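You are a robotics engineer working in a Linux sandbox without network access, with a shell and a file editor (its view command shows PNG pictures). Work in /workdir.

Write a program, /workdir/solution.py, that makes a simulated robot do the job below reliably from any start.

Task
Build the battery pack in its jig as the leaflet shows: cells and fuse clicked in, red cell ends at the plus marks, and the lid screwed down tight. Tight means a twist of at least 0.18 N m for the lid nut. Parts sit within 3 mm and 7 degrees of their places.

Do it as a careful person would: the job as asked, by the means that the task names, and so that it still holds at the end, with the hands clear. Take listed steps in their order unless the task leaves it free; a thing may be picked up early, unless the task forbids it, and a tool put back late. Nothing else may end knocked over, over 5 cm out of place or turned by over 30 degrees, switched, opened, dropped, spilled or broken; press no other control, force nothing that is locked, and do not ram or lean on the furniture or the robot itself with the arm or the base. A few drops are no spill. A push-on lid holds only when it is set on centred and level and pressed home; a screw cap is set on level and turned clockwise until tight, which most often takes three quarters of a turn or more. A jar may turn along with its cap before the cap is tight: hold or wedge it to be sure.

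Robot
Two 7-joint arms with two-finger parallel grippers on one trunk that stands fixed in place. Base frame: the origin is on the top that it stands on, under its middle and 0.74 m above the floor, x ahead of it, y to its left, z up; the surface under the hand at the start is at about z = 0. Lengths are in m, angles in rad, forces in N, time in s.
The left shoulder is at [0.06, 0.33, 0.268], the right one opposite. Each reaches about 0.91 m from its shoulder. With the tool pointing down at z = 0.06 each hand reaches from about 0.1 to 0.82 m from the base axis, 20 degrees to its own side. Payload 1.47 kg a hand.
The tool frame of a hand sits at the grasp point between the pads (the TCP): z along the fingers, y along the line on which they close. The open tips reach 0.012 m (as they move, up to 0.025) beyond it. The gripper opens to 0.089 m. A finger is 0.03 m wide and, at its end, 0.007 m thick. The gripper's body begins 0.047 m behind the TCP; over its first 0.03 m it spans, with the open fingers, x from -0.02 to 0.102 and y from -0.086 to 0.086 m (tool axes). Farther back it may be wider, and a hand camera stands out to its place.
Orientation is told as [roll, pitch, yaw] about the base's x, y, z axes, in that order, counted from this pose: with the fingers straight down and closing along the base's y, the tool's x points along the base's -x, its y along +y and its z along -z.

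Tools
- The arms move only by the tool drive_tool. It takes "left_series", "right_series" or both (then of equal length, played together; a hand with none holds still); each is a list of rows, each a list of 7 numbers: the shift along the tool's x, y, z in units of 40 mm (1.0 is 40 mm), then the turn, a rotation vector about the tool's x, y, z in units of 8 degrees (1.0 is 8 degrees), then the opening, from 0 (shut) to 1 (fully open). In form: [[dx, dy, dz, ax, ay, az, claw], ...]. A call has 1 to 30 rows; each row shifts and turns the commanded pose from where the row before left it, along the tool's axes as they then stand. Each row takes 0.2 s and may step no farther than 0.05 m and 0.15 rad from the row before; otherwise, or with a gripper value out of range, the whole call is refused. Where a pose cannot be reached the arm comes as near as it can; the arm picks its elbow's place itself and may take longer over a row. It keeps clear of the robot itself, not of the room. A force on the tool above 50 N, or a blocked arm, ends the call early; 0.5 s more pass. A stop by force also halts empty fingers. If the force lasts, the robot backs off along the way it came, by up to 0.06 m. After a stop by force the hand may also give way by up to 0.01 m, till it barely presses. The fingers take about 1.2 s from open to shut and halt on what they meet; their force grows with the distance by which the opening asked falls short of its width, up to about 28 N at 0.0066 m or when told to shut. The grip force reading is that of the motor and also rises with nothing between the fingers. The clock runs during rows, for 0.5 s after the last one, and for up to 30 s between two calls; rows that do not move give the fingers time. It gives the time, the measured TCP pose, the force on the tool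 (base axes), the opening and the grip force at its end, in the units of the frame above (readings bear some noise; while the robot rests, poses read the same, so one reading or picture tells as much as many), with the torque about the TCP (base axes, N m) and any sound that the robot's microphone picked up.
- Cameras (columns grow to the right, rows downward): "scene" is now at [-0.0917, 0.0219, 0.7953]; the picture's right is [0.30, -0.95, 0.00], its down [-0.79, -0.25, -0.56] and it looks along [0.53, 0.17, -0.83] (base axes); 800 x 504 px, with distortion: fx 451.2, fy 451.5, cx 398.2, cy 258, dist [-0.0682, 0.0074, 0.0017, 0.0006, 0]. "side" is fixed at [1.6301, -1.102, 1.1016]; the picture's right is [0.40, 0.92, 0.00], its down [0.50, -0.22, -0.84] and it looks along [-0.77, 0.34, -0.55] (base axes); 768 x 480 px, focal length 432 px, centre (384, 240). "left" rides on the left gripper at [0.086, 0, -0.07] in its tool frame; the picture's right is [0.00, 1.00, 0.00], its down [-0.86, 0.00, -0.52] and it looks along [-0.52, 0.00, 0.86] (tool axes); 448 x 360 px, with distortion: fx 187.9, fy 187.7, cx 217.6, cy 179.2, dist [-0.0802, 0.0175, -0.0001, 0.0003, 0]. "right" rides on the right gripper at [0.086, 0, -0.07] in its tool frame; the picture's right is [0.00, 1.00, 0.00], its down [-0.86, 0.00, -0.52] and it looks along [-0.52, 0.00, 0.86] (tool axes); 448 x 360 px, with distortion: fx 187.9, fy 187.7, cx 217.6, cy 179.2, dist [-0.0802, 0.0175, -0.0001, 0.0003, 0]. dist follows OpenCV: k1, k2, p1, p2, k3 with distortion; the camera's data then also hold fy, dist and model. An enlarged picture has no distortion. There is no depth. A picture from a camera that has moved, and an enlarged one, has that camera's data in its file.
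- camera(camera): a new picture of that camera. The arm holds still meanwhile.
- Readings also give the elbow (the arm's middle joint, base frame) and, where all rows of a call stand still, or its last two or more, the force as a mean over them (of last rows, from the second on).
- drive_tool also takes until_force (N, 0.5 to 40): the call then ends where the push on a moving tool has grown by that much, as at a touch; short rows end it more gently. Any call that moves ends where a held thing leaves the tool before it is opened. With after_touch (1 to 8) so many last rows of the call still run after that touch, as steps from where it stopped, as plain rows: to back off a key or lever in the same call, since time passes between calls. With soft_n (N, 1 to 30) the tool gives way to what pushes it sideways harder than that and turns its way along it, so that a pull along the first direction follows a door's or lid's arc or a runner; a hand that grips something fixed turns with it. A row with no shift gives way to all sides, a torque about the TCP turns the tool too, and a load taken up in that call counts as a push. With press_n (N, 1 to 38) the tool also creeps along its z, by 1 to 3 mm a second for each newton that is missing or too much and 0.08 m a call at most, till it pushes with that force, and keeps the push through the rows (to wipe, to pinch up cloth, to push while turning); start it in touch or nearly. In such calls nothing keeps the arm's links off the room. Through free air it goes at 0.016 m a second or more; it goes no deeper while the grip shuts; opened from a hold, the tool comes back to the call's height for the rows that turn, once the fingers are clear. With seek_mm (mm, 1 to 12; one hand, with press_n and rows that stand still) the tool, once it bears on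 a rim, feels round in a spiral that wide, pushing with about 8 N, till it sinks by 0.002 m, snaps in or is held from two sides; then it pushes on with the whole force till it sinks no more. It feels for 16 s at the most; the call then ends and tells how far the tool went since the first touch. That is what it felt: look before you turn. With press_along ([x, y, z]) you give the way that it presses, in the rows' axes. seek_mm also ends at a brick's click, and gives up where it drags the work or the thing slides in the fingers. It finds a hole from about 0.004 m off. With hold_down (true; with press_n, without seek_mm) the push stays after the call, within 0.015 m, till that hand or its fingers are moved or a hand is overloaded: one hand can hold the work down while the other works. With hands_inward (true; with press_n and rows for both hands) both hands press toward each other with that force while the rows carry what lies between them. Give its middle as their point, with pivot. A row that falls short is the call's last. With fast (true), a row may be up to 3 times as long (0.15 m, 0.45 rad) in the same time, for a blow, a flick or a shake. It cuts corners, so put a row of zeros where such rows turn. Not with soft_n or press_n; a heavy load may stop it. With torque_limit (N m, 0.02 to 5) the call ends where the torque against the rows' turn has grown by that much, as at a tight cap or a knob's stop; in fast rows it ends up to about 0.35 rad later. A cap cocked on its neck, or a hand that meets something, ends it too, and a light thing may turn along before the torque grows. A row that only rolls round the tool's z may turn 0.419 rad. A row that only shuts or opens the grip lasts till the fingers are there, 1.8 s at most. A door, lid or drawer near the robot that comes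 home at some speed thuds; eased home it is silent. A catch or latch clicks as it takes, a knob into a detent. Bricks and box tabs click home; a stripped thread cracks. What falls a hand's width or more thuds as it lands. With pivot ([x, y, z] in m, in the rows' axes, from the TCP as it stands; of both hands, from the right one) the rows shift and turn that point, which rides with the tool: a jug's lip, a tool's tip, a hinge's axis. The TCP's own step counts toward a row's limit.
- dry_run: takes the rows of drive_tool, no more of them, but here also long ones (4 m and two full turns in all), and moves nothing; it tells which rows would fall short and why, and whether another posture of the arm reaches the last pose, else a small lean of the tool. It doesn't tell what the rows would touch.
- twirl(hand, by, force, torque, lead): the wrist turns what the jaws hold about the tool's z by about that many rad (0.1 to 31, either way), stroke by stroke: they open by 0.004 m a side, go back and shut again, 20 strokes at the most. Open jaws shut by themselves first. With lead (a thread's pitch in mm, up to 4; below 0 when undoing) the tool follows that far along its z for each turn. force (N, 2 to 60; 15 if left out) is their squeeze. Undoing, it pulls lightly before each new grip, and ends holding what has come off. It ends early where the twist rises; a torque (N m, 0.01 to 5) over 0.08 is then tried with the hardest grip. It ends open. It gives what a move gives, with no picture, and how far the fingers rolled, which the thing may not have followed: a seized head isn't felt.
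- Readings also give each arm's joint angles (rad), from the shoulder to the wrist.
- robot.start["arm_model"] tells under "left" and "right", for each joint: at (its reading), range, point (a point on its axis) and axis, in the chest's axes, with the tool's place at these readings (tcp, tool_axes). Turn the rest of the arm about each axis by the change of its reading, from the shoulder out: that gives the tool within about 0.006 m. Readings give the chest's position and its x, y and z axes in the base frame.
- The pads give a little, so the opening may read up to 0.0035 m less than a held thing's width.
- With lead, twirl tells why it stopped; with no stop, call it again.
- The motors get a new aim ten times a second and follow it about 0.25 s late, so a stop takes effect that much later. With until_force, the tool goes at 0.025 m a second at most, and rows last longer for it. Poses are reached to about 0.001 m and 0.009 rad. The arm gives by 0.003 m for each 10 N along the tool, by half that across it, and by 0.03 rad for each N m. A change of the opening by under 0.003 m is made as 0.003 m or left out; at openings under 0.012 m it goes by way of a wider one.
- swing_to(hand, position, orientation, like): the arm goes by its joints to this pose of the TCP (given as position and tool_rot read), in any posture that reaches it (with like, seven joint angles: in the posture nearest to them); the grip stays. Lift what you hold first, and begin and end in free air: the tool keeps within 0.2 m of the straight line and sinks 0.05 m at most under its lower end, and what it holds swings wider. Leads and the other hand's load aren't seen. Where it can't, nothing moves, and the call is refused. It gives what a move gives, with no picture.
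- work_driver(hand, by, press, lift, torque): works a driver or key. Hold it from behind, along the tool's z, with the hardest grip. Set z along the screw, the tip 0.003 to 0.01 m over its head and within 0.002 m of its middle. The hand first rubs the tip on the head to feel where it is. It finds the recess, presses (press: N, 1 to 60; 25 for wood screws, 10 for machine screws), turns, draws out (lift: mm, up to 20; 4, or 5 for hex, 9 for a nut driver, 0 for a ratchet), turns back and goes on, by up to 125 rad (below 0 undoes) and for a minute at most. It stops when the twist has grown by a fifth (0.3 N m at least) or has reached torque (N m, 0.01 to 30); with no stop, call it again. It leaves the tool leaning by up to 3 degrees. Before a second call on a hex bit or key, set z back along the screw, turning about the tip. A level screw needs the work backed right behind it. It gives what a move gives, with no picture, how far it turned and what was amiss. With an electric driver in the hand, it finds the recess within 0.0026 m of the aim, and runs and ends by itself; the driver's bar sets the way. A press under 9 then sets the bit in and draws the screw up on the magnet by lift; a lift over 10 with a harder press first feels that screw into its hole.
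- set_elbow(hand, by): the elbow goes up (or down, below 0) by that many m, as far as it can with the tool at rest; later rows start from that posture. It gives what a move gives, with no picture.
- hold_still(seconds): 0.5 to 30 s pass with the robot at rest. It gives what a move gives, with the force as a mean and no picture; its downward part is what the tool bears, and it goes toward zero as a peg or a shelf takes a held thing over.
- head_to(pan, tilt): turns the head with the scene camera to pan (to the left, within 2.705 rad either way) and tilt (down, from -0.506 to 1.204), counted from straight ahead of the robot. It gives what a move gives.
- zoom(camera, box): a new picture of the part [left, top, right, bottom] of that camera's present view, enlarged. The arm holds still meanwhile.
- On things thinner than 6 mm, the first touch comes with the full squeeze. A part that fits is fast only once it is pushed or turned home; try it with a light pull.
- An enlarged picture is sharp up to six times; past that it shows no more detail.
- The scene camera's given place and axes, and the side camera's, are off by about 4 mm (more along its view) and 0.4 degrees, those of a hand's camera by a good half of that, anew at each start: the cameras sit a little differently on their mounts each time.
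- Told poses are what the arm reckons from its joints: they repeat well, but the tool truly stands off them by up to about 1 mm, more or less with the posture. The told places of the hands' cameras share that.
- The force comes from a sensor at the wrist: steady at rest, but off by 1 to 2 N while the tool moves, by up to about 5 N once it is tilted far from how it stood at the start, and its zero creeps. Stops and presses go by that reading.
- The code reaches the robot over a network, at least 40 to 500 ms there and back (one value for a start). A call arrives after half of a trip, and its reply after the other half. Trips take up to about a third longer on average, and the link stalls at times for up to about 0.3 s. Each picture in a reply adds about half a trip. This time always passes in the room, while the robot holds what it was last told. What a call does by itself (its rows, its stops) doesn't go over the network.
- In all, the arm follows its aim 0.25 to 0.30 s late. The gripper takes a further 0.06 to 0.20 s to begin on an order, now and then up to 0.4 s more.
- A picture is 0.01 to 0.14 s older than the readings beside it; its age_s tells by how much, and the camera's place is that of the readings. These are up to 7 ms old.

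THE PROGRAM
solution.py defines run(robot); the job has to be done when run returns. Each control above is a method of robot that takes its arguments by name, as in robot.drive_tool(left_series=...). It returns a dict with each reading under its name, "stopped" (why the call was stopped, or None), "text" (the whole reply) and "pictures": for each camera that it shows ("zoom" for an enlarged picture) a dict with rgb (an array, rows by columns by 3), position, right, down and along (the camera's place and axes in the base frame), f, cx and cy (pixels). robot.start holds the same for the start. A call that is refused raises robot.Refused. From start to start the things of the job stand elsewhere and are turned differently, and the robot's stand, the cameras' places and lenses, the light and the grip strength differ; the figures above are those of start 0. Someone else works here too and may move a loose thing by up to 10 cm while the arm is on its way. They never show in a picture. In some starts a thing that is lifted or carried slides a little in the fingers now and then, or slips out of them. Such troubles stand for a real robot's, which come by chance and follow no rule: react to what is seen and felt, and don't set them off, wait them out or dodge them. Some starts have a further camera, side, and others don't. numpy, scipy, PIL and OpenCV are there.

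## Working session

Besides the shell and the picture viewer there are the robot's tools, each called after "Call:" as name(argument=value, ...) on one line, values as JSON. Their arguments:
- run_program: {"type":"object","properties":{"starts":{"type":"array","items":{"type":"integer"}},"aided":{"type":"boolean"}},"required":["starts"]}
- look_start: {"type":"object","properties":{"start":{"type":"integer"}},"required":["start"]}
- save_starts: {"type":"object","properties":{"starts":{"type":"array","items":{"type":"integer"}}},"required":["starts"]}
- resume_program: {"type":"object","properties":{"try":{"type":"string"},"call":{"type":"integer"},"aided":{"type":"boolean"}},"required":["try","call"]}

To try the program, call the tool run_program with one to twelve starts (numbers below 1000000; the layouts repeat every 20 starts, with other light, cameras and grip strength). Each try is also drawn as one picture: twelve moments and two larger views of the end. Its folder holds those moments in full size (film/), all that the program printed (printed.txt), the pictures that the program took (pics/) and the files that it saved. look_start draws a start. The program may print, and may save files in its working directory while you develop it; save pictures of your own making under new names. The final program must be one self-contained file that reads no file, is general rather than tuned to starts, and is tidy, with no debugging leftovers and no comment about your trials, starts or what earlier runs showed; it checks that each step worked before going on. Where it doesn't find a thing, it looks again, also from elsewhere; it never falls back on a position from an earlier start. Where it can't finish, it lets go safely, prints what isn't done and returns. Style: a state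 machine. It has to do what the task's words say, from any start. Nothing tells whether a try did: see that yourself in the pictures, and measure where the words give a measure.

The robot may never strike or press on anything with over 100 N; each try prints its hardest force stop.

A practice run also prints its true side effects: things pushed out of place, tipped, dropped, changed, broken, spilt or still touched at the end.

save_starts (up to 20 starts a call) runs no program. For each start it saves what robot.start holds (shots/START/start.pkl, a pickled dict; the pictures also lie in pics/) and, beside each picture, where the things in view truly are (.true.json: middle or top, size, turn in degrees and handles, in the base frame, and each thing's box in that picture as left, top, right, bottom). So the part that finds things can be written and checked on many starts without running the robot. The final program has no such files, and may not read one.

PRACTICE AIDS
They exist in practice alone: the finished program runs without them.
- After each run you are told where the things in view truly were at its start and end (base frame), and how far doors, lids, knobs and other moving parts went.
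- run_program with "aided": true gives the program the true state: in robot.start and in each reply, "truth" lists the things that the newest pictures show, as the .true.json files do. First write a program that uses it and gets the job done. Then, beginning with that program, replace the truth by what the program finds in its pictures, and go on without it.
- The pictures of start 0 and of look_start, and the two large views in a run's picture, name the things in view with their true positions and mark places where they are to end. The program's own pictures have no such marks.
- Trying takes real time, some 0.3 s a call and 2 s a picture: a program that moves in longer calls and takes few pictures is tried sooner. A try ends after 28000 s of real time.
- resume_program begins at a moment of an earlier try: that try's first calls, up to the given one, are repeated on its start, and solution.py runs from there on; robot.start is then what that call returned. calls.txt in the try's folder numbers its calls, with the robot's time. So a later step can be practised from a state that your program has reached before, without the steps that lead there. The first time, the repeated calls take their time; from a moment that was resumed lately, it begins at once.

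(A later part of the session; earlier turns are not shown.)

```bash
cd /workdir && sed -n 900,1440p solution.py
```

```text
        across = turned[:3, pinch.axis]
        if abs(across[2]) > 0.45:
            continue
        along = unit(np.cross(across, UP))
        centre = frame(moved(turned, pinch.centre), np.c_[along, across, np.cross(along, across)])
        hands = [(centre @ hand_at((0, 0, 0), yaw, tilt), abs(tilt)) for yaw in (0, PI) for tilt in TILTS]
        for aside, share in itertools.product((0, 4, -4, 8, -8, 12, -12), (1, 0.7, 0.4)):
            slip = frame((aside, 0, share * pinch.depth + TIPS[2, 3] - finger_length(pinch.width)))
            flaw = 2 * rank + abs(aside) / 4 + 2 * (1 - share) + 4 * abs(across[2])
            found += [(hand @ slip, turned, pinch, flaw + tilt) for hand, tilt in hands]
    return found


@dataclass
class Plan:
    """How a part is to be moved."""
    pinch: Pinch
    opening: float           # how wide the fingers come down on it
    source: np.ndarray       # where it lies
    hold: np.ndarray         # its pose in the tool's frame
    target: np.ndarray       # where it is to go

    @property
    def take(self):
        return self.source @ inverse(self.hold)

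    @property
    def put(self):
        return self.target @ inverse(self.hold)


def plans(part, pose, targets, slant, scenery, level, fumbled):
    """The plans that keep the hand clear of the scenery and of the jig's level, best first.

    The hand may lean by slant at the target. Grips like a fumbled one come later, or not at all.
    """
    grips = grips_on(part, pose)
    if not grips or not targets:
        return
    takes, sources, pinches, flaws = map(np.array, zip(*grips))
    corners = {pinch: hand_points(pinch.width) for pinch in part.pinches}
    puts = np.array([target @ inverse(sources) @ takes for target in targets])
    costs = flaws + (wrist_roll(takes) ** 2 + wrist_roll(puts) ** 2) / 8 + 8 * abs(lean_off(takes))
    costs += 8 * np.maximum(-lean_off(puts) - 0.4, 0)
    costs += np.where(tilt_of(puts) < slant, 2 * np.maximum(tilt_of(puts) - tilt_of(takes), 0), np.inf)
    repeats = sum((np.linalg.norm((takes - take)[:, :3, 3], axis=1) < 18)
                  & (abs(takes[:, :3, 1] @ take[:3, 1]) > 0.8) for take in fumbled)
    costs += np.where(repeats < 2, 1.5 * repeats, np.inf)
    for pinch in part.pinches:
        some = pinches == pinch
        room = np.minimum(lowest(takes[some], corners[pinch]) - min(level, lowest(pose, part.underside)),
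                          lowest(puts[:, some], corners[pinch]) - level)
        costs[:, some] += np.where(room > 0, np.maximum(1 - room / 2, 0), np.inf)

    @cache
    def opening(k):
        """How wide the fingers can come down for this grip; 0 if there is no room for them."""
        width, things = pinches[k].width, scenery + [(part.shape, pose)]
        if intrudes(scenery, moved(takes[k], np.r_[hand_points(width - 4), hand_points(width + 2)]), 0.3):
            return 0
        return next((width + spare for spare, margin in ((12, 3), (7, 2), (3.5, 0))
                     if not intrudes(things, moved(takes[k], hand_points(width + spare + margin)))), 0)

    for index in np.argsort(costs, axis=None)[:np.isfinite(costs).sum()]:
        which, k = np.unravel_index(index, costs.shape)
        pinch = pinches[k]
        if opening(k) and not intrudes(scenery, moved(puts[which, k], hand_points(pinch.width + 2)), 0.3):
            yield Plan(pinch, opening(k), sources[k], inverse(takes[k]) @ sources[k], targets[which])


def on_handle(part, pose, lid):
    """Poses on the lid's handle for a toppled part: a quarter turn nearer to upright, and as it lies.

    The handle stands free, so that the hand can lean far there. As it lies, the part is set
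    with the side that has to come up toward the robot, which is how the arm can turn it.
    """
    upper = pose[2, :3]
    rising = UP if abs(upper[2]) < 0.7 else np.array([1.0, 0, 0])
    upper = np.sign(upper) * (abs(upper) == abs(upper).max())
    lying = frame(turn=np.array([-rising, np.cross(rising, upper), upper]))
    outward = heading(lid) + PI * (np.cos(heading(lid) - bearing(lid)) < 0)
    middle = part.pinches[-1].centre

    def laid(attitude):
        at = moved(lid, LID.shape.corners[:, 2].max() * UP) - moved(attitude, middle) * (1, 1, 0)
        return raised(shifted(attitude, at), -lowest(attitude, part.shape.corners))

    turned = frame(turn=(0, PI / 2, 0)) @ lying
    return [laid(spun(outward + k * PI / 2) @ turned) for k in range(4)], [laid(spun(outward) @ lying)]


# ------------------------------------------------------------------ the job

PATIENCE = 8             # setbacks that one step may meet
NUT_TORQUE = 0.3         # N m
NUT_START = 4.2          # a nut's height over the lid when its thread is about to catch
# Rows of places to look from: the fingertips' y and z, and the hand's tilt.
LOOKOUTS = [(155, 210, -0.3), (190, 170, -0.2), (100, 230, -0.4), (150, 240, 0.05)]


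def around(pose, radius):
    return pose[:3, 3] + radius * np.r_[np.eye(3), -np.eye(3)]


class Job:
    """A state machine: each state is a method that acts, checks and returns the next state."""

    def __init__(self, robot):
        self.robot, self.arm = robot, Arm(robot)
        self.done = 0            # how many of the steps are done
        self.case = None         # the case's pose
        self.loose = []          # (part, pose) of the parts that lie about
        self.nests = {}          # where each kind was first seen
        self.upset = set()       # the kinds that have met a setback, and so may have toppled
        self.mirages = []        # (shape, pose) of sightings that a close look did not bear out
        # About the present step's part:
        self.plan = None
        self.present = []        # its (shape, pose) while it is not in the hand
        self.setbacks = 0        # how many it has met
        self.detours = 0         # how often it had to be approached anew
        self.fumbled = []        # the tool's poses at which it could not be taken
        self.tries = 0           # how often it has missed its seat since it was picked up
        self.pressed = False     # whether it was pressed from above since then

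    def run(self):
        state = self.prepare
        while state:
            try:
                state = state()
            except (Setback, self.robot.Refused) as setback:
                print(f'step {self.done + 1}: {setback}')
                self.setbacks += 1
                self.upset.add(self.part)
                state = self.recover if self.setbacks <= PATIENCE else self.finish

    # What is known.

    @property
    def part(self):
        return STEPS[self.done][0]

    @property
    def seat(self):
        return self.case @ STEPS[self.done][1]

    @property
    def home(self):
        """The tool's pose when the held part is in its seat."""
        return self.seat @ inverse(self.plan.hold)

    def pack(self):
        return [(part.shape, self.case @ seat) for part, seat in STEPS[:self.done]]

    def scenery(self):
        loose = [(part.shape, pose) for part, pose in self.loose]
        return [(CASE, self.case), (NESTS, self.case)] + self.pack() + loose

    def lid(self):
        """Where the lid is, if that is known."""
        return next((pose for shape, pose in self.scenery() if shape is LID.shape), None)

    def obstacles(self):
        """The scenery, and the lid's clear plate that the camera sees through."""
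        return self.scenery() + ([] if self.lid() is None else [(LID_SKIRT, self.lid())])

    def in_seat(self, pose):
        """Whether the present part, at this pose, is in its seat or only short of being home."""
        off = inverse(self.seat) @ pose
        turned = abs(wrapped(heading(off) * self.part.twins)) / self.part.twins
        return (np.linalg.norm(off[:2, 3]) < 3.5 and abs(off[2, 3]) < self.part.passed + 1.5
                and off[2, 2] > 0.99 and (turned < 0.1 or self.part is NUT))

    # Moving about and looking.

    def over(self, tool):
        """The pose over this one at which the hand and its load clear everything."""
        top = max(moved(pose, shape.corners)[:, 2].max() for shape, pose in self.scenery() + self.present)
        points = hand_points(self.arm.opening)
        if self.arm.held:
            points = np.r_[points, moved(self.plan.hold, self.part.underside)]
        return raised(tool, top + 9 - lowest(tool, points))

    def rise(self):
        clear = self.over(self.arm.pose)
        if clear[2, 3] > self.arm.pose[2, 3] + 3:
            self.arm.go(clear, 12)

    def travel(self, tool, leeway=15):
        """Go to the pose over this one, keeping over everything on the way."""
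        self.rise()
        path = path_between(self.arm.pose, self.over(tool), 28)
        self.arm.follow([max(pose, self.over(pose), key=lambda one: one[2, 3]) for pose in path], leeway)

    def upright_grip(self, point):
        """The upright tool pose with the fingertips at this point of the seated part."""
        poses = [self.seat @ hand_at(point, yaw) for yaw in (0, PI)]
        return min(poses, key=lambda pose: abs(wrist_roll(pose)))

    def check_case(self, views, others, finest=0.5):
        """Measure the case afresh: the jig is loose, and the arm errs differently in each place."""
        case, share = fit(CASE, self.case, views, self.pack() + others,
                          (2, 2, 1, 1e-4, 1e-4, 0.004), (4, 2, 1, finest))
        if share < 0.2:
            raise Setback('the case is not where it was')
        self.case = case

    def search(self, part, views, count, higher=0):
        """The poses of up to count parts of a kind; a cell's roll about its axis is left out."""
        falls = part.falls if part in self.upset else ()
        poses = spot(part.shape, part.colour, views, self.scenery() + self.mirages,
                     AROUND_CASE.placed(raised(self.case, higher)), count, falls)
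        if part is CELL:
            return [frame(pose[:3, 3], heading(pose) * UP) @ frame(turn=(0, -np.arcsin(pose[2, 0]), 0))
                    for pose in poses]
        if part is MODULE or falls:
            return [likeliest(part.shape, pose, views, self.scenery(), falls) for pose in poses]
        return poses

    def sighted(self, height=0, doubt=1):
        """How far off its seat the part shows, when sought at this height over it; infinite if unseen."""
        part, views = self.part, [self.arm.look(around(self.seat, 60))]
        pose, share = fit(part.shape, raised(self.seat, height), views, self.scenery(),
                          (doubt, doubt, doubt, 0.01, 0.01, 0.02),
                          [reach for reach in (6, 3, 1.5, 0.7, 0.5) if reach <= 3 * doubt])
        if part.twins == 1 and likeness(part.shape, [pose, pose @ spun(PI)], views, self.scenery()).argmax():
            raise Setback(f'the {part.name} is the wrong way round')
        return (pose - self.seat)[:3, 3] if share > 0.3 else np.full(3, np.inf)

    def choose_plan(self, pose):
        """Plan to take the part to its seat or, if no grip suits that, to a place for a new grip."""
        part = self.part
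        nests = [nest @ spun(turn) for nest in self.nests.get(part, []) for turn in (0, PI * (part is CELL))
                 if distance(nest, pose) > 5 or pose[2, 2] < 0.9]
        nests = [nest for nest in nests if not intrudes(
            [(kind.shape, other) for kind, other in self.loose], moved(nest, part.shape.points * 1.2))]
        choices = [([self.seat], 0.45 if part is CELL else 1.2), (nests, 1.2)]
        if pose[2, 2] < 0.7 and self.lid() is not None:
            turned, lying = on_handle(part, pose, self.lid())
            choices += [(turned * bool(part is not FUSE or pose[2, 2] < -0.7), 1.2), (lying, 1.2)]
        for targets, slant in choices:
            feasible = plans(part, pose, targets, slant, self.obstacles(), self.case[2, 3], self.fumbled)
            for plan in itertools.islice(feasible, 0, 40, 1 + self.setbacks // 2):
                if self.arm.reaches(self.over(plan.take), plan.take, self.over(plan.put), plan.put):
                    self.plan, self.arm.opening = plan, plan.opening
                    return
        self.fumbled = []
        raise Setback(f'there is no room to take the {part.name}')

    def detour(self, pose):
        """Approach the part anew at this pose, but not for ever."""
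        self.loose.append((self.part, pose))
        self.detours += 1
        if self.detours % 5 == 0:
            raise Setback(f'the {self.part.name} comes no nearer to its seat')
        return self.approach

    # The states.

    def prepare(self):
        """Put the right arm out of the way."""
        self.arm.swing(hand_at((400, -300, 395), PI), 'right')
        return self.survey

    def survey(self):
        """Find the case and every part that is still to go in."""
        arm, views = self.arm, []
        y, z, tilt = LOOKOUTS[max(0, self.setbacks - 1) % len(LOOKOUTS)]
        arm.swing(hand_at((560, y, z), -PI / 2, tilt))
        arm.grip(FULL_GAP)
        if arm.mount is None:
            arm.meet_camera()
        for x in (700, 590, 480, 370, 260, 170):
            arm.go(hand_at((x, y, z), -PI / 2, tilt), leeway=100)
            views.append(arm.look(moved(arm.pose, [(0, 75, 0), (0, -75, 0), (100, 0, 15), (-25, 0, 5)])))
        if self.case is None:
            arm.calibrate(views)
        pack = Shape(CASE.solids + [solid.placed(seat) for part, seat in STEPS[:self.done]
                                    for solid in part.shape.solids], 3)
        cases = spot(pack, {CELL: RED, NUT: BLACK}.get(self.part, BLUE), views, [], TABLE)
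        if cases:
            self.case = frame(cases[0][:3, 3], heading(cases[0]) * UP)
        elif self.case is None:
            raise Setback('the case is not in sight')
        else:
            self.check_case(views, [], 1.2)
        known, self.loose = self.loose, []
        wanted = [part for part, _ in STEPS[self.done:]]
        for part in (CELL, BOARD, NUT, LID, MODULE, FUSE):
            if part in wanted:
                poses = self.search(part, views, wanted.count(part))
                unseen = [old for kind, old in known
                          if kind is part and all(distance(old, pose) > 12 for pose in poses)]
                self.loose += [(part, pose) for pose in (poses + unseen)[:wanted.count(part)]]
                self.nests[part] = self.nests.get(part) or [pose for pose in poses if pose[2, 2] > 0.99]
        return self.approach

    def approach(self):
        """Go to the part that lies nearest to the next seat and look at it from two sides."""
        arm, part = self.arm, self.part
        known = sorted((k for k, (kind, _) in enumerate(self.loose) if kind is part),
                       key=lambda k: distance(self.loose[k][1], self.seat))
        if not known:
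            self.mirages = []
            raise Setback(f'no {part.name} is in sight')
        _, expected = self.loose.pop(known[self.setbacks // 4 % len(known)])
        self.present = [(part.shape, expected)]
        try:
            self.choose_plan(expected)
            hover = self.plan.take
        except Setback:
            hover = None
        if hover is None or hover[2, 2] > -0.75:
            hover = hand_at(expected[:3, 3], bearing(expected) + PI, -0.17)
        arm.opening = max(arm.opening, 25)
        toward = np.sign(hover[:3, 1] @ (self.case[:3, 3] + (0, 80, 0) - hover[:3, 3]))
        views = []
        for station in (hover @ frame((0, 55 * toward, 0)), hover):
            self.travel(station, leeway=60)
            views.append(arm.look(around(expected, part.size + 25)))
        found = self.search(part, views, 1, max(0, lowest(expected, part.underside) - self.case[2, 3] - 26))
        if not found:
            self.mirages.append((part.shape, expected))
            raise Setback(f'the {part.name} is not where it was')
        middle = frame(part.shape.middle)
        if distance(found[0] @ middle, expected @ middle) > 15:
            return self.detour(found[0])
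        if self.in_seat(found[0]) and (arm.snapped or not self.pressed):
            return self.tighten if part is NUT else self.press
        self.choose_plan(found[0])
        return self.pick

    def pick(self):
        """Take the part, and make sure that it is in the fingers and drags nothing along."""
        arm, plan, name = self.arm, self.plan, self.part.name
        self.fumbled.append(plan.take)
        self.travel(plan.take)
        if arm.lower(plan.take, 18, 3, 5) > 3.5:
            raise Setback(f'the fingers met something over the {name}')
        arm.grip(0)
        if abs(arm.gap - plan.pinch.width) > 2.5:
            raise Setback(f'the fingers did not close on the {name}')
        plan.hold[[0, 2], 3] = (inverse(arm.pose) @ plan.source)[[0, 2], 3]
        arm.held, gripped = plan.pinch, arm.pose
        if not arm.comes_free():
            arm.let_go()
            self.pressed = False
            raise Setback(f'the {name} is stuck')
        arm.go(raised(gripped, 14), 4)
        self.tries, self.present, self.mirages, self.fumbled = 0, [], [], []
        self.pressed = arm.snapped = False
        return self.carry if np.allclose(plan.target, self.seat) else self.set_down

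    def set_down(self):
        """Put the part where it can be taken with a better grip."""
        self.travel(self.plan.put)
        self.arm.lower(raised(self.plan.put, -2), 14, 1.2, 3.5)
        self.arm.let_go()
        return self.detour(self.plan.target)

    def carry(self):
        self.travel(self.home)
        self.arm.feel(raised(self.home, self.part.lead_in + 5), 5, 7)
        return self.align

    def align(self):
        """Measure the held part and the case in one picture."""
        arm, part = self.arm, self.part
        held = arm.pose @ self.plan.hold
        view = arm.look(np.r_[around(self.seat, 60), moved(held, part.shape.corners)])
        pose, share = fit(part.shape, held, [view], self.scenery(),
                          (0.8, 0.2, 0.8, 0.003, 0.02, 0.003), (5, 3, 1.5, 0.7))
        if share < 0.45:
            slid = fit(part.shape, held, [view], self.scenery(),
                       (6, 0.3, 4, 0.003, 0.15, 0.003), (10, 6, 3, 1.5, 0.7))
            pose, share = slid if slid[1] > share + 0.2 else (pose, share)
        if share > 0.25:
            self.plan.hold = inverse(arm.pose) @ pose
        elif self.tries:
            raise Setback(f'the {part.name} sits badly in the fingers')
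        if intrudes(self.scenery(), moved(self.home, hand_points(arm.gap + 1)), 1.2):
            raise Setback(f'the {part.name} has slid too far in the fingers')
        self.check_case([view], [(part.shape, arm.pose @ self.plan.hold)])
        return self.gauge if part is CELL else self.insert

    def gauge(self):
        """Dip the cell's minus end into the bay and feel for its contact: the bay has little play."""
        arm, hold = self.arm, self.plan.hold
        dipped, way = self.seat @ DIP @ inverse(hold), -self.seat[:3, 0]
        arm.go(raised(dipped, 7), 3)
        arm.settle(raised(dipped, 7))
        if arm.feel(dipped, 1.5, 4):
            return self.retry
        arm.settle(dipped)
        idle = arm.force
        for _ in range(14):
            arm.go(shifted(arm.pose, 0.7 * way))
            if (idle - arm.force) @ way > 1.2:
                touched = (inverse(self.seat) @ arm.pose @ hold)[0, 3]
                self.case = shifted(self.case, -way * (touched + 1.5))
                return self.click_in
        return self.retry

    def click_in(self):
        """Level the cell and press it into its clips."""
        arm, level = self.arm, raised(self.home, 12)
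        arm.go(level, 1.5)
        arm.settle(level, CELL.size)
        arm.idle = arm.force
        arm.bear_down(self.home, CELL.passed, 5)
        return self.release if arm.snapped or arm.miss(self.home)[2] < CELL.passed else self.retry

    def insert(self):
        """Lower the part into its seat, feeling round for the way in where it meets a rim."""
        arm, part = self.arm, self.part
        aim = shifted(self.home, self.seat[:3, 0] * (0, -2, 2)[self.tries % 3])
        arm.settle(raised(aim, part.lead_in + 3), 180 if part is LID else part.size)
        arm.feel(raised(aim, -4), 1.2, 3.5)
        if part is NUT and arm.miss(self.home)[2] > part.passed:
            arm.drive(path_between(arm.pose, raised(aim, 2), 1), until_force=5)
        met = arm.miss(self.home)[2]
        sank = met > part.passed and arm.seek(28 if part.clicks else 6)
        if part.clicks and arm.miss(aim)[2] < part.lead_in + 1:
            arm.bear_down(raised(arm.pose, -arm.miss(aim)[2]), met - 0.5, 20)
        miss = arm.miss(self.home)
        if part is NUT:
            caught = 1.5 < miss[2] < (part.lead_in if sank else part.passed + 0.8)
        else:
            caught = arm.snapped or miss[2] < part.passed
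        if not caught:
            return self.retry
        self.case = shifted(self.case, miss * (1, 1, 0))
        return self.release

    def retry(self):
        """Lift the part off whatever it met and aim anew; what sticks is taken to be in its seat."""
        arm = self.arm
        if arm.snapped or not arm.comes_free():
            return self.release
        arm.go(raised(arm.pose, self.part.lead_in + 6 - arm.miss(self.home)[2]), 2.5)
        arm.go(raised(self.home, self.part.lead_in + 6), 4)
        self.tries += 1
        if self.tries > 3:
            raise Setback(f'the {self.part.name} does not go in')
        return self.align

    def release(self):
        self.arm.ease()
        self.arm.let_go()
        self.present = [(self.part.shape, self.seat)]
        if self.part is NUT:
            return self.tighten
        return self.press if self.part.clicks and not self.arm.snapped else self.verify

    def press(self):
        """Press on the part with shut fingers: that brings it home and tells how high it stands."""
        arm, part = self.arm, self.part
        touch = self.upright_grip((part.pinches[0].centre[0], 0, part.shape.corners[:, 2].max()))
        self.pressed = True
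        self.rise()
        arm.grip(0)
        self.travel(touch)
        height = arm.lower(raised(touch, -3), 16, 1.2, 4) - 3
        if part.clicks and not arm.snapped and height < part.passed + 1:
            arm.bear_down(touch, part.passed + 1, 5)
            arm.ease()
            height = arm.miss(touch)[2]
        arm.go(raised(touch, 18), 5)
        arm.grip(part.pinches[0].width + 8)
        if not -2.8 < height < (3.5 if arm.snapped else 2.2):
            raise Setback(f'the {part.name} is not down in its seat')
        return self.verify

    def tighten(self):
        """Turn the nut down with the hand upright over it."""
        arm, pinch = self.arm, NUT.pinches[0]
        grip = self.upright_grip((0, 0, pinch.centre[2] - pinch.depth + NUT_START))
        self.pressed = True
        arm.opening = pinch.width + 13
        self.travel(grip)
        off = self.sighted(NUT_START - 1, doubt=2)
        if np.linalg.norm(off[:2]) > 6 or not -3 < off[2] < NUT.lead_in:
            raise Setback('the nut is not on its stud')
        self.case, grip = (shifted(pose, off * (1, 1, 0)) for pose in (self.case, grip))
        arm.lower(grip, 14, 3, 5)
        for _ in range(4):
            reply = self.robot.twirl(hand='left', by=31.0, force=20, torque=NUT_TORQUE, lead=1.0)
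            arm.read(reply)
            if arm.stopped:
                break
        tight = 'torque asked' in arm.stopped
        arm.go(raised(arm.pose, 25), 6)
        arm.go(raised(arm.pose, 75))
        arm.swing(raised(grip, 100))
        arm.go(raised(grip, 26))
        if not tight:
            raise Setback('the nut did not get tight')
        return self.verify

    def verify(self):
        """Look whether the part is down in its seat; only then is the step done."""
        off = self.sighted()
        slack = 2.3 if self.part is NUT else 5 if self.pressed else 3
        if np.linalg.norm(off[:2]) > 3.5 or abs(off[2]) > slack:
            if self.pressed:
                raise Setback(f'the {self.part.name} is not in its seat')
            return self.press
        self.done += 1
        self.setbacks = self.detours = 0
        self.pressed = self.arm.snapped = False
        return self.approach if self.done < len(STEPS) else self.finish

    def withdraw(self):
        """Put what the hand holds back where it was taken, unless it is fast, and lift the hand clear."""
        arm = self.arm
        if arm.held and not arm.snapped and (distance(arm.pose, self.home) > 12 or arm.comes_free()):
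            self.travel(self.plan.take)
            arm.lower(raised(self.plan.take, -1), 14, 1.2, 4)
        if arm.pose[2, 3] < 140:
            arm.let_go()
            outward = np.r_[arm.pose[:2, 3] - SHOULDER, 0]
            inward = unit(outward) * min(0, 700 - np.linalg.norm(outward))
            arm.go(shifted(arm.pose, inward + (170 - arm.pose[2, 3]) * UP), leeway=40)

    def recover(self):
        self.withdraw()
        return self.survey

    def finish(self):
        """Clear the hand and tell what, if anything, is left undone."""
        try:
            self.withdraw()
        except (Setback, self.robot.Refused) as setback:
            print(setback)
        left = ', '.join(part.name for part, _ in STEPS[self.done:])
        print(f'Not done: {left}' if left else 'The pack is built.')


def run(robot):
    Job(robot).run()
```

Call:
run_program(starts=[32,33,34,35,36,37,38,39,40,41,42,43], aided=false)

```text
start 32: the program ran to its end; ended at 1676 s after 844 calls; force stops 0; side effects: none; picture: runs/041_start32/film.png
truly, at the start (base frame, m): protection board middle [0.232, 0.105, 0.023], turned -180.0 degrees; output module middle [0.213, 0.185, 0.019], turned -180.0 degrees; battery case lid middle [0.487, 0.3, 0.031], turned -180.0 degrees; pack cell middle [0.747, 0.335, 0.017], turned -90.0 degrees; pack cell middle [0.747, 0.298, 0.017], turned 90.0 degrees; pack cell middle [0.747, 0.261, 0.017], turned 90.0 degrees; pack cell middle [0.747, 0.224, 0.017], turned -90.0 degrees; pack cell middle [0.747, 0.187, 0.017], turned 90.0 degrees; pack cell middle [0.747, 0.15, 0.017], turned -90.0 degrees; pack cell middle [0.747, 0.113, 0.017], turned -90.0 degrees; pack cell middle [0.747, 0.076, 0.017], turned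 90.0 degrees; lid nut middle [0.242, 0.33, 0.016], turned -180.0 degrees; lid nut middle [0.18, 0.33, 0.016], turned -180.0 degrees; lid nut middle [0.242, 0.265, 0.016], turned -180.0 degrees; lid nut middle [0.18, 0.265, 0.016], turned -180.0 degrees; battery pack leaflet middle [0.492, -0.1, 0.133], turned -178.0 degrees
truly, at the end (base frame, m): protection board middle [0.349, 0.149, 0.024], turned -179.0 degrees; output module middle [0.302, 0.149, 0.023], turned -180.0 degrees; battery case lid middle [0.477, 0.15, 0.05], turned -180.0 degrees; pack cell middle [0.417, 0.15, 0.023], turned -180.0 degrees; pack cell middle [0.45, 0.15, 0.023], turned -180.0 degrees; pack cell middle [0.384, 0.15, 0.023], turned 180.0 degrees; pack cell middle [0.516, 0.15, 0.023], turned 180.0 degrees; pack cell middle [0.549, 0.15, 0.023], turned -180.0 degrees; pack cell middle [0.615, 0.15, 0.023], turned -180.0 degrees; pack cell middle [0.582, 0.15, 0.023], turned 180.0 degrees; pack cell middle [0.483, 0.15, 0.023], turned -180.0 degrees; pack fuse middle [0.32, 0.17, 0.024], turned 180.0 degrees; lid nut middle [0.653, 0.116, 0.045], turned -172.0 degrees; lid nut middle [0.301, 0.115, 0.045], turned 153.0 degrees; lid nut middle [0.301, 0.183, 0.045], turned 144.0 degrees; lid nut middle [0.653, 0.184, 0.045], turned 169.0 degrees
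step 8: the part slipped out of the fingers
The pack is built.

start 33: the program ran to its end; ended at 1674 s after 880 calls; force stops 0; side effects: none; picture: runs/041_start33/film.png
truly, at the start (base frame, m): protection board middle [0.232, 0.105, 0.023], turned -180.0 degrees; output module middle [0.213, 0.185, 0.019], turned -180.0 degrees; battery case lid middle [0.487, 0.3, 0.031], turned -180.0 degrees; pack cell middle [0.747, 0.335, 0.017], turned -90.0 degrees; pack cell middle [0.747, 0.298, 0.017], turned 90.0 degrees; pack cell middle [0.747, 0.261, 0.017], turned 90.0 degrees; pack cell middle [0.747, 0.224, 0.017], turned -90.0 degrees; pack cell middle [0.747, 0.187, 0.017], turned 90.0 degrees; pack cell middle [0.747, 0.15, 0.017], turned -90.0 degrees; pack cell middle [0.747, 0.113, 0.017], turned -90.0 degrees; pack cell middle [0.747, 0.076, 0.017], turned 90.0 degrees; pack fuse middle [0.167, 0.105, 0.02], turned -180.0 degrees; lid nut middle [0.242, 0.33, 0.016], turned -180.0 degrees; lid nut middle [0.18, 0.33, 0.016], turned -180.0 degrees; lid nut middle [0.242, 0.265, 0.016], turned -180.0 degrees; lid nut middle [0.18, 0.265, 0.016], turned -180.0 degrees
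truly, at the end (base frame, m): protection board middle [0.349, 0.15, 0.024], turned 180.0 degrees; output module middle [0.303, 0.15, 0.023], turned -180.0 degrees; battery case lid middle [0.476, 0.151, 0.05], turned -180.0 degrees; pack cell middle [0.384, 0.151, 0.023], turned 179.0 degrees; pack cell middle [0.417, 0.151, 0.023], turned -180.0 degrees; pack cell middle [0.45, 0.151, 0.023], turned 180.0 degrees; pack cell middle [0.516, 0.151, 0.023], turned 180.0 degrees; pack cell middle [0.582, 0.151, 0.024], turned -180.0 degrees; pack cell middle [0.615, 0.151, 0.023], turned -180.0 degrees; pack cell middle [0.549, 0.151, 0.023], turned 180.0 degrees; pack cell middle [0.483, 0.151, 0.023], turned -180.0 degrees; pack fuse middle [0.32, 0.171, 0.024], turned -180.0 degrees; lid nut middle [0.653, 0.117, 0.045], turned -171.0 degrees; lid nut middle [0.301, 0.116, 0.045], turned -176.0 degrees; lid nut middle [0.301, 0.184, 0.045], turned 139.0 degrees; lid nut middle [0.653, 0.185, 0.045], turned -161.0 degrees
step 16: the part slipped out of the fingers
The pack is built.

start 34: the program ran to its end; ended at 1680 s after 946 calls; force stops 0; side effects: none; picture: runs/041_start34/film.png
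truly, at the start (base frame, m): protection board middle [0.232, 0.105, 0.023], turned 180.0 degrees; output module middle [0.213, 0.185, 0.019], turned -180.0 degrees; battery case lid middle [0.487, 0.3, 0.031], turned -180.0 degrees; pack cell middle [0.747, 0.334, 0.017], turned -90.0 degrees; pack cell middle [0.747, 0.297, 0.017], turned 90.0 degrees; pack cell middle [0.747, 0.26, 0.017], turned 90.0 degrees; pack cell middle [0.747, 0.223, 0.017], turned -90.0 degrees; pack cell middle [0.747, 0.186, 0.017], turned 90.0 degrees; pack cell middle [0.747, 0.149, 0.017], turned -90.0 degrees; pack cell middle [0.747, 0.112, 0.017], turned -90.0 degrees; pack cell middle [0.747, 0.075, 0.017], turned 90.0 degrees; pack fuse middle [0.167, 0.105, 0.02], turned -180.0 degrees; lid nut middle [0.242, 0.33, 0.016], turned -180.0 degrees; lid nut middle [0.18, 0.33, 0.016], turned -180.0 degrees; lid nut middle [0.242, 0.265, 0.016], turned -180.0 degrees; lid nut middle [0.18, 0.265, 0.016], turned -180.0 degrees
truly, at the end (base frame, m): protection board middle [0.348, 0.15, 0.024], turned -180.0 degrees; output module middle [0.301, 0.15, 0.023], turned 180.0 degrees; battery case lid middle [0.477, 0.15, 0.05], turned 180.0 degrees; pack cell middle [0.383, 0.15, 0.023], turned -179.0 degrees; pack cell middle [0.416, 0.15, 0.024], turned -180.0 degrees; pack cell middle [0.449, 0.15, 0.024], turned -177.0 degrees; pack cell middle [0.515, 0.15, 0.023], turned 180.0 degrees; pack cell middle [0.581, 0.15, 0.023], turned 0.0 degrees; pack cell middle [0.614, 0.15, 0.023], turned -180.0 degrees; pack cell middle [0.548, 0.15, 0.023], turned 180.0 degrees; pack cell middle [0.482, 0.15, 0.023], turned 180.0 degrees; pack fuse middle [0.319, 0.171, 0.024], turned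 -180.0 degrees; lid nut middle [0.652, 0.116, 0.045], turned -173.0 degrees; lid nut middle [0.3, 0.116, 0.045], turned 137.0 degrees; lid nut middle [0.3, 0.184, 0.045], turned -130.0 degrees; lid nut middle [0.652, 0.184, 0.045], turned -154.0 degrees
step 2: the part slipped out of the fingers
step 2: the fingers met something over the cell
step 5: the cell is not where it was
step 6: the part slipped out of the fingers
The pack is built.

start 35: the program ran to its end; ended at 1512 s after 817 calls; force stops 0; side effects: none; picture: runs/041_start35/film.png
truly, at the start (base frame, m): protection board middle [0.232, 0.105, 0.023], turned 180.0 degrees; output module middle [0.213, 0.185, 0.019], turned -180.0 degrees; battery case lid middle [0.487, 0.3, 0.031], turned -180.0 degrees; pack cell middle [0.747, 0.334, 0.017], turned -90.0 degrees; pack cell middle [0.747, 0.297, 0.017], turned 90.0 degrees; pack cell middle [0.747, 0.26, 0.017], turned 90.0 degrees; pack cell middle [0.747, 0.223, 0.017], turned -90.0 degrees; pack cell middle [0.747, 0.186, 0.017], turned 90.0 degrees; pack cell middle [0.747, 0.149, 0.017], turned -90.0 degrees; pack cell middle [0.747, 0.112, 0.017], turned -90.0 degrees; pack cell middle [0.747, 0.075, 0.017], turned 90.0 degrees; lid nut middle [0.242, 0.33, 0.016], turned -180.0 degrees; lid nut middle [0.18, 0.33, 0.016], turned -180.0 degrees; lid nut middle [0.242, 0.265, 0.016], turned -180.0 degrees; lid nut middle [0.18, 0.265, 0.016], turned -180.0 degrees; battery pack leaflet middle [0.501, -0.096, 0.133], turned -177.0 degrees
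truly, at the end (base frame, m): protection board middle [0.349, 0.151, 0.024], turned -180.0 degrees; output module middle [0.302, 0.151, 0.023], turned -180.0 degrees; battery case lid middle [0.476, 0.151, 0.05], turned 180.0 degrees; pack cell middle [0.384, 0.151, 0.023], turned -180.0 degrees; pack cell middle [0.417, 0.151, 0.023], turned -180.0 degrees; pack cell middle [0.45, 0.151, 0.024], turned 180.0 degrees; pack cell middle [0.516, 0.151, 0.023], turned -180.0 degrees; pack cell middle [0.582, 0.151, 0.023], turned -180.0 degrees; pack cell middle [0.615, 0.151, 0.023], turned -180.0 degrees; pack cell middle [0.549, 0.151, 0.023], turned 180.0 degrees; pack cell middle [0.483, 0.151, 0.024], turned -180.0 degrees; pack fuse middle [0.32, 0.172, 0.024], turned -180.0 degrees; lid nut middle [0.653, 0.117, 0.045], turned 158.0 degrees; lid nut middle [0.301, 0.117, 0.045], turned 170.0 degrees; lid nut middle [0.301, 0.185, 0.045], turned 168.0 degrees; lid nut middle [0.653, 0.185, 0.045], turned -131.0 degrees
The pack is built.

start 36: the program ran to its end; ended at 1766 s after 858 calls; force stops 0; side effects: none; picture: runs/041_start36/film.png
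truly, at the start (base frame, m): protection board middle [0.232, 0.105, 0.023], turned 180.0 degrees; output module middle [0.213, 0.185, 0.019], turned -180.0 degrees; battery case lid middle [0.487, 0.3, 0.031], turned -180.0 degrees; pack cell middle [0.747, 0.334, 0.017], turned -90.0 degrees; pack cell middle [0.747, 0.297, 0.017], turned 90.0 degrees; pack cell middle [0.747, 0.26, 0.017], turned 90.0 degrees; pack cell middle [0.747, 0.223, 0.017], turned -90.0 degrees; pack cell middle [0.747, 0.186, 0.017], turned 90.0 degrees; pack cell middle [0.747, 0.149, 0.017], turned -90.0 degrees; pack cell middle [0.747, 0.112, 0.017], turned -90.0 degrees; pack cell middle [0.747, 0.075, 0.017], turned 90.0 degrees; pack fuse middle [0.167, 0.105, 0.02], turned -180.0 degrees; lid nut middle [0.242, 0.33, 0.016], turned -180.0 degrees; lid nut middle [0.242, 0.265, 0.016], turned -180.0 degrees; lid nut middle [0.18, 0.265, 0.016], turned -180.0 degrees; battery pack leaflet middle [0.454, -0.1, 0.133], turned 176.0 degrees
truly, at the end (base frame, m): protection board middle [0.35, 0.151, 0.024], turned -180.0 degrees; output module middle [0.303, 0.151, 0.023], turned 180.0 degrees; battery case lid middle [0.478, 0.152, 0.05], turned -180.0 degrees; pack cell middle [0.385, 0.151, 0.023], turned 180.0 degrees; pack cell middle [0.418, 0.151, 0.023], turned 180.0 degrees; pack cell middle [0.451, 0.151, 0.023], turned 180.0 degrees; pack cell middle [0.517, 0.151, 0.023], turned 180.0 degrees; pack cell middle [0.583, 0.151, 0.023], turned 180.0 degrees; pack cell middle [0.616, 0.151, 0.023], turned 180.0 degrees; pack cell middle [0.55, 0.151, 0.023], turned 180.0 degrees; pack cell middle [0.484, 0.151, 0.023], turned 180.0 degrees; pack fuse middle [0.321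, 0.172, 0.024], turned 180.0 degrees; lid nut middle [0.654, 0.117, 0.045], turned 170.0 degrees; lid nut middle [0.302, 0.117, 0.045], turned 109.0 degrees; lid nut middle [0.302, 0.185, 0.045], turned -131.0 degrees; lid nut middle [0.654, 0.185, 0.045], turned -174.0 degrees
The pack is built.

start 37: the program ran to its end; ended at 1524 s after 842 calls; force stops 0; side effects: none; picture: runs/041_start37/film.png
truly, at the start (base frame, m): protection board middle [0.232, 0.105, 0.023], turned 180.0 degrees; output module middle [0.213, 0.185, 0.019], turned -180.0 degrees; battery case lid middle [0.487, 0.3, 0.031], turned -180.0 degrees; pack cell middle [0.747, 0.334, 0.017], turned -90.0 degrees; pack cell middle [0.747, 0.297, 0.017], turned 90.0 degrees; pack cell middle [0.747, 0.26, 0.017], turned 90.0 degrees; pack cell middle [0.747, 0.223, 0.017], turned -90.0 degrees; pack cell middle [0.747, 0.186, 0.017], turned 90.0 degrees; pack cell middle [0.747, 0.149, 0.017], turned -90.0 degrees; pack cell middle [0.747, 0.112, 0.017], turned -90.0 degrees; pack cell middle [0.747, 0.075, 0.017], turned 90.0 degrees; pack fuse middle [0.167, 0.105, 0.02], turned -180.0 degrees; lid nut middle [0.242, 0.33, 0.016], turned -180.0 degrees; lid nut middle [0.18, 0.33, 0.016], turned -180.0 degrees; lid nut middle [0.242, 0.265, 0.016], turned -180.0 degrees; lid nut middle [0.18, 0.265, 0.016], turned -180.0 degrees
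truly, at the end (base frame, m): protection board middle [0.349, 0.15, 0.024], turned -180.0 degrees; output module middle [0.303, 0.15, 0.023], turned 180.0 degrees; battery case lid middle [0.477, 0.151, 0.05], turned -180.0 degrees; pack cell middle [0.384, 0.15, 0.023], turned -180.0 degrees; pack cell middle [0.417, 0.15, 0.023], turned -180.0 degrees; pack cell middle [0.45, 0.15, 0.023], turned -180.0 degrees; pack cell middle [0.516, 0.15, 0.023], turned -180.0 degrees; pack cell middle [0.582, 0.15, 0.023], turned -180.0 degrees; pack cell middle [0.615, 0.151, 0.023], turned -180.0 degrees; pack cell middle [0.549, 0.15, 0.024], turned 180.0 degrees; pack cell middle [0.483, 0.15, 0.023], turned 180.0 degrees; pack fuse middle [0.32, 0.171, 0.024], turned -180.0 degrees; lid nut middle [0.653, 0.117, 0.045], turned 157.0 degrees; lid nut middle [0.301, 0.116, 0.045], turned 117.0 degrees; lid nut middle [0.301, 0.184, 0.045], turned -142.0 degrees; lid nut middle [0.653, 0.185, 0.045], turned -164.0 degrees
The pack is built.

start 38: the program ran to its end; ended at 1557 s after 831 calls; force stops 0; side effects: none; picture: runs/041_start38/film.png
truly, at the start (base frame, m): protection board middle [0.232, 0.105, 0.023], turned 180.0 degrees; output module middle [0.213, 0.185, 0.019], turned -180.0 degrees; battery case lid middle [0.487, 0.3, 0.031], turned -180.0 degrees; pack cell middle [0.747, 0.334, 0.017], turned -90.0 degrees; pack cell middle [0.747, 0.297, 0.017], turned 90.0 degrees; pack cell middle [0.747, 0.26, 0.017], turned 90.0 degrees; pack cell middle [0.747, 0.223, 0.017], turned -90.0 degrees; pack cell middle [0.747, 0.186, 0.017], turned 90.0 degrees; pack cell middle [0.747, 0.149, 0.017], turned -90.0 degrees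; pack cell middle [0.747, 0.112, 0.017], turned -90.0 degrees; pack cell middle [0.747, 0.075, 0.017], turned 90.0 degrees; lid nut middle [0.242, 0.33, 0.016], turned -180.0 degrees; lid nut middle [0.18, 0.33, 0.016], turned -180.0 degrees; lid nut middle [0.242, 0.265, 0.016], turned -180.0 degrees; lid nut middle [0.18, 0.265, 0.016], turned -180.0 degrees; battery pack leaflet middle [0.447, -0.112, 0.133], turned 173.0 degrees
truly, at the end (base frame, m): protection board middle [0.349, 0.15, 0.024], turned -180.0 degrees; output module middle [0.302, 0.15, 0.023], turned -180.0 degrees; battery case lid middle [0.476, 0.151, 0.05], turned 180.0 degrees; pack cell middle [0.384, 0.15, 0.023], turned 180.0 degrees; pack cell middle [0.417, 0.15, 0.023], turned 180.0 degrees; pack cell middle [0.45, 0.15, 0.023], turned 180.0 degrees; pack cell middle [0.516, 0.15, 0.023], turned 180.0 degrees; pack cell middle [0.549, 0.15, 0.023], turned -180.0 degrees; pack cell middle [0.615, 0.15, 0.023], turned 180.0 degrees; pack cell middle [0.582, 0.15, 0.023], turned -180.0 degrees; pack cell middle [0.483, 0.15, 0.023], turned -180.0 degrees; pack fuse middle [0.32, 0.171, 0.024], turned -180.0 degrees; lid nut middle [0.653, 0.116, 0.045], turned -173.0 degrees; lid nut middle [0.301, 0.116, 0.045], turned 167.0 degrees; lid nut middle [0.301, 0.184, 0.045], turned -147.0 degrees; lid nut middle [0.653, 0.184, 0.045], turned -160.0 degrees
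The pack is built.

start 39: the program ran to its end; ended at 1555 s after 871 calls; force stops 0; side effects: none; picture: runs/041_start39/film.png
truly, at the start (base frame, m): protection board middle [0.232, 0.105, 0.023], turned -180.0 degrees; output module middle [0.213, 0.185, 0.019], turned -180.0 degrees; battery case lid middle [0.487, 0.3, 0.031], turned -180.0 degrees; pack cell middle [0.747, 0.335, 0.017], turned -90.0 degrees; pack cell middle [0.747, 0.298, 0.017], turned 90.0 degrees; pack cell middle [0.747, 0.261, 0.017], turned 90.0 degrees; pack cell middle [0.747, 0.224, 0.017], turned -90.0 degrees; pack cell middle [0.747, 0.187, 0.017], turned 90.0 degrees; pack cell middle [0.747, 0.15, 0.017], turned -90.0 degrees; pack cell middle [0.747, 0.113, 0.017], turned -90.0 degrees; pack cell middle [0.747, 0.076, 0.017], turned 90.0 degrees; lid nut middle [0.242, 0.33, 0.016], turned -180.0 degrees; lid nut middle [0.18, 0.33, 0.016], turned -180.0 degrees; lid nut middle [0.242, 0.265, 0.016], turned -180.0 degrees; lid nut middle [0.18, 0.265, 0.016], turned -180.0 degrees; battery pack leaflet middle [0.476, -0.087, 0.133], turned 178.0 degrees
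truly, at the end (base frame, m): protection board middle [0.348, 0.151, 0.024], turned -180.0 degrees; output module middle [0.301, 0.151, 0.023], turned 180.0 degrees; battery case lid middle [0.476, 0.151, 0.05], turned -180.0 degrees; pack cell middle [0.382, 0.151, 0.023], turned -180.0 degrees; pack cell middle [0.415, 0.151, 0.023], turned 180.0 degrees; pack cell middle [0.448, 0.151, 0.023], turned 180.0 degrees; pack cell middle [0.514, 0.151, 0.023], turned 180.0 degrees; pack cell middle [0.547, 0.151, 0.023], turned -180.0 degrees; pack cell middle [0.613, 0.151, 0.023], turned -180.0 degrees; pack cell middle [0.58, 0.151, 0.023], turned -180.0 degrees; pack cell middle [0.481, 0.151, 0.023], turned -180.0 degrees; pack fuse middle [0.319, 0.172, 0.024], turned 180.0 degrees; lid nut middle [0.651, 0.117, 0.045], turned 140.0 degrees; lid nut middle [0.299, 0.117, 0.045], turned -173.0 degrees; lid nut middle [0.299, 0.185, 0.045], turned 132.0 degrees; lid nut middle [0.651, 0.185, 0.045], turned -140.0 degrees
The pack is built.

start 40: the program ran to its end; ended at 1963 s after 1047 calls; force stops 0; side effects: none; picture: runs/041_start40/film.png
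truly, at the start (base frame, m): protection board middle [0.232, 0.105, 0.023], turned 180.0 degrees; output module middle [0.213, 0.185, 0.019], turned -180.0 degrees; battery case lid middle [0.487, 0.3, 0.031], turned -180.0 degrees; pack cell middle [0.747, 0.334, 0.017], turned -90.0 degrees; pack cell middle [0.747, 0.297, 0.017], turned 90.0 degrees; pack cell middle [0.747, 0.26, 0.017], turned 90.0 degrees; pack cell middle [0.747, 0.223, 0.017], turned -90.0 degrees; pack cell middle [0.747, 0.186, 0.017], turned 90.0 degrees; pack cell middle [0.747, 0.149, 0.017], turned -90.0 degrees; pack cell middle [0.747, 0.112, 0.017], turned -90.0 degrees; pack cell middle [0.747, 0.075, 0.017], turned 90.0 degrees; pack fuse middle [0.167, 0.105, 0.02], turned -180.0 degrees; lid nut middle [0.242, 0.33, 0.016], turned -180.0 degrees; lid nut middle [0.18, 0.33, 0.016], turned -180.0 degrees; lid nut middle [0.242, 0.265, 0.016], turned -180.0 degrees; lid nut middle [0.18, 0.265, 0.016], turned -180.0 degrees
truly, at the end (base frame, m): protection board middle [0.349, 0.149, 0.024], turned -180.0 degrees; output module middle [0.303, 0.149, 0.023], turned 179.0 degrees; battery case lid middle [0.478, 0.15, 0.05], turned -180.0 degrees; pack cell middle [0.384, 0.15, 0.023], turned 180.0 degrees; pack cell middle [0.417, 0.15, 0.023], turned -180.0 degrees; pack cell middle [0.45, 0.15, 0.023], turned 180.0 degrees; pack cell middle [0.483, 0.15, 0.023], turned -180.0 degrees; pack cell middle [0.549, 0.15, 0.023], turned -180.0 degrees; pack cell middle [0.615, 0.15, 0.023], turned -180.0 degrees; pack cell middle [0.582, 0.15, 0.023], turned -180.0 degrees; pack cell middle [0.516, 0.15, 0.023], turned 180.0 degrees; pack fuse middle [0.32, 0.171, 0.024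], turned -180.0 degrees; lid nut middle [0.653, 0.184, 0.045], turned 170.0 degrees; lid nut middle [0.301, 0.116, 0.045], turned 138.0 degrees; lid nut middle [0.653, 0.116, 0.045], turned 46.0 degrees; lid nut middle [0.301, 0.184, 0.045], turned -177.0 degrees
step 13: the nut did not get tight
step 13: the nut is not on its stud
The pack is built.

start 41: the program ran to its end; ended at 1547 s after 879 calls; force stops 0; side effects: none; picture: runs/041_start41/film.png
truly, at the start (base frame, m): protection board middle [0.232, 0.105, 0.023], turned -180.0 degrees; output module middle [0.213, 0.185, 0.019], turned -180.0 degrees; battery case lid middle [0.487, 0.3, 0.031], turned -180.0 degrees; pack cell middle [0.747, 0.335, 0.017], turned -90.0 degrees; pack cell middle [0.747, 0.298, 0.017], turned 90.0 degrees; pack cell middle [0.747, 0.261, 0.017], turned 90.0 degrees; pack cell middle [0.747, 0.224, 0.017], turned -90.0 degrees; pack cell middle [0.747, 0.187, 0.017], turned 90.0 degrees; pack cell middle [0.747, 0.15, 0.017], turned -90.0 degrees; pack cell middle [0.747, 0.113, 0.017], turned -90.0 degrees; pack cell middle [0.747, 0.076, 0.017], turned 90.0 degrees; lid nut middle [0.242, 0.33, 0.016], turned -180.0 degrees; lid nut middle [0.18, 0.33, 0.016], turned -180.0 degrees; lid nut middle [0.242, 0.265, 0.016], turned -180.0 degrees; lid nut middle [0.18, 0.265, 0.016], turned -180.0 degrees; battery pack leaflet middle [0.514, -0.097, 0.133], turned -174.0 degrees
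truly, at the end (base frame, m): protection board middle [0.349, 0.15, 0.024], turned -180.0 degrees; output module middle [0.303, 0.15, 0.023], turned 180.0 degrees; battery case lid middle [0.477, 0.15, 0.05], turned -180.0 degrees; pack cell middle [0.384, 0.15, 0.024], turned 180.0 degrees; pack cell middle [0.417, 0.15, 0.023], turned 180.0 degrees; pack cell middle [0.45, 0.15, 0.023], turned 180.0 degrees; pack cell middle [0.516, 0.15, 0.023], turned -180.0 degrees; pack cell middle [0.549, 0.15, 0.023], turned 180.0 degrees; pack cell middle [0.615, 0.15, 0.023], turned -180.0 degrees; pack cell middle [0.582, 0.15, 0.023], turned -180.0 degrees; pack cell middle [0.483, 0.15, 0.023], turned 180.0 degrees; pack fuse middle [0.32, 0.171, 0.024], turned -180.0 degrees; lid nut middle [0.653, 0.116, 0.045], turned 148.0 degrees; lid nut middle [0.301, 0.116, 0.045], turned 152.0 degrees; lid nut middle [0.301, 0.184, 0.045], turned 137.0 degrees; lid nut middle [0.653, 0.184, 0.045], turned -179.0 degrees
The pack is built.

start 42: the program ran to its end; ended at 1825 s after 1075 calls; force stops 0; side effects: none; picture: runs/041_start42/film.png
truly, at the start (base frame, m): protection board middle [0.232, 0.105, 0.023], turned 180.0 degrees; output module middle [0.213, 0.185, 0.019], turned -180.0 degrees; battery case lid middle [0.487, 0.3, 0.031], turned -180.0 degrees; pack cell middle [0.747, 0.334, 0.017], turned -90.0 degrees; pack cell middle [0.747, 0.297, 0.017], turned 90.0 degrees; pack cell middle [0.747, 0.26, 0.017], turned 90.0 degrees; pack cell middle [0.747, 0.223, 0.017], turned -90.0 degrees; pack cell middle [0.747, 0.186, 0.017], turned 90.0 degrees; pack cell middle [0.747, 0.149, 0.017], turned -90.0 degrees; pack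 cell middle [0.747, 0.112, 0.017], turned -90.0 degrees; pack cell middle [0.747, 0.075, 0.017], turned 90.0 degrees; lid nut middle [0.242, 0.33, 0.016], turned -180.0 degrees; lid nut middle [0.18, 0.33, 0.016], turned -180.0 degrees; lid nut middle [0.242, 0.265, 0.016], turned -180.0 degrees; lid nut middle [0.18, 0.265, 0.016], turned -180.0 degrees; battery pack leaflet middle [0.498, -0.097, 0.133], turned -175.0 degrees
truly, at the end (base frame, m): protection board middle [0.349, 0.15, 0.024], turned 180.0 degrees; output module middle [0.303, 0.15, 0.023], turned 180.0 degrees; battery case lid middle [0.477, 0.15, 0.05], turned -180.0 degrees; pack cell middle [0.384, 0.15, 0.023], turned 180.0 degrees; pack cell middle [0.417, 0.15, 0.023], turned -180.0 degrees; pack cell middle [0.45, 0.15, 0.023], turned 180.0 degrees; pack cell middle [0.516, 0.15, 0.023], turned -180.0 degrees; pack cell middle [0.582, 0.15, 0.023], turned -180.0 degrees; pack cell middle [0.615, 0.15, 0.023], turned 180.0 degrees; pack cell middle [0.549, 0.15, 0.023], turned 180.0 degrees; pack cell middle [0.483, 0.15, 0.023], turned -180.0 degrees; pack fuse middle [0.32, 0.171, 0.024], turned 180.0 degrees; lid nut middle [0.653, 0.116, 0.045], turned 167.0 degrees; lid nut middle [0.301, 0.116, 0.045], turned 161.0 degrees; lid nut middle [0.301, 0.184, 0.045], turned 49.0 degrees; lid nut middle [0.653, 0.184, 0.045], turned -150.0 degrees
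step 8: the part slipped out of the fingers
step 8: the part slipped out of the fingers
step 8: the part slipped out of the fingers
step 13: the nut is not on its stud
The pack is built.

start 43: the program ran to its end; ended at 1403 s after 829 calls; force stops 0; side effects: none; picture: runs/041_start43/film.png
truly, at the start (base frame, m): protection board middle [0.232, 0.105, 0.023], turned 180.0 degrees; output module middle [0.213, 0.185, 0.019], turned -180.0 degrees; battery case lid middle [0.487, 0.3, 0.031], turned -180.0 degrees; pack cell middle [0.747, 0.334, 0.017], turned -90.0 degrees; pack cell middle [0.747, 0.297, 0.017], turned 90.0 degrees; pack cell middle [0.747, 0.26, 0.017], turned 90.0 degrees; pack cell middle [0.747, 0.223, 0.017], turned -90.0 degrees; pack cell middle [0.747, 0.186, 0.017], turned 90.0 degrees; pack cell middle [0.747, 0.149, 0.017], turned -90.0 degrees; pack cell middle [0.747, 0.112, 0.017], turned -90.0 degrees; pack cell middle [0.747, 0.075, 0.017], turned 90.0 degrees; pack fuse middle [0.167, 0.105, 0.02], turned -180.0 degrees; lid nut middle [0.242, 0.33, 0.016], turned -180.0 degrees; lid nut middle [0.242, 0.265, 0.016], turned -180.0 degrees; lid nut middle [0.18, 0.265, 0.016], turned -180.0 degrees; battery pack leaflet middle [0.44, -0.091, 0.133], turned 178.0 degrees
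truly, at the end (base frame, m): protection board middle [0.349, 0.151, 0.024], turned 180.0 degrees; output module middle [0.302, 0.151, 0.023], turned 180.0 degrees; battery case lid middle [0.478, 0.151, 0.05], turned 180.0 degrees; pack cell middle [0.384, 0.151, 0.023], turned 180.0 degrees; pack cell middle [0.417, 0.151, 0.023], turned -180.0 degrees; pack cell middle [0.45, 0.151, 0.023], turned -180.0 degrees; pack cell middle [0.516, 0.151, 0.023], turned -180.0 degrees; pack cell middle [0.582, 0.151, 0.024], turned 180.0 degrees; pack cell middle [0.615, 0.151, 0.023], turned -180.0 degrees; pack cell middle [0.549, 0.151, 0.023], turned 180.0 degrees; pack cell middle [0.483, 0.151, 0.023], turned -180.0 degrees; pack fuse middle [0.32, 0.172, 0.024], turned 180.0 degrees; lid nut middle [0.653, 0.117, 0.045], turned 173.0 degrees; lid nut middle [0.301, 0.117, 0.045], turned 97.0 degrees; lid nut middle [0.301, 0.185, 0.045], turned 138.0 degrees; lid nut middle [0.653, 0.185, 0.045], turned -167.0 degrees
The pack is built.
```

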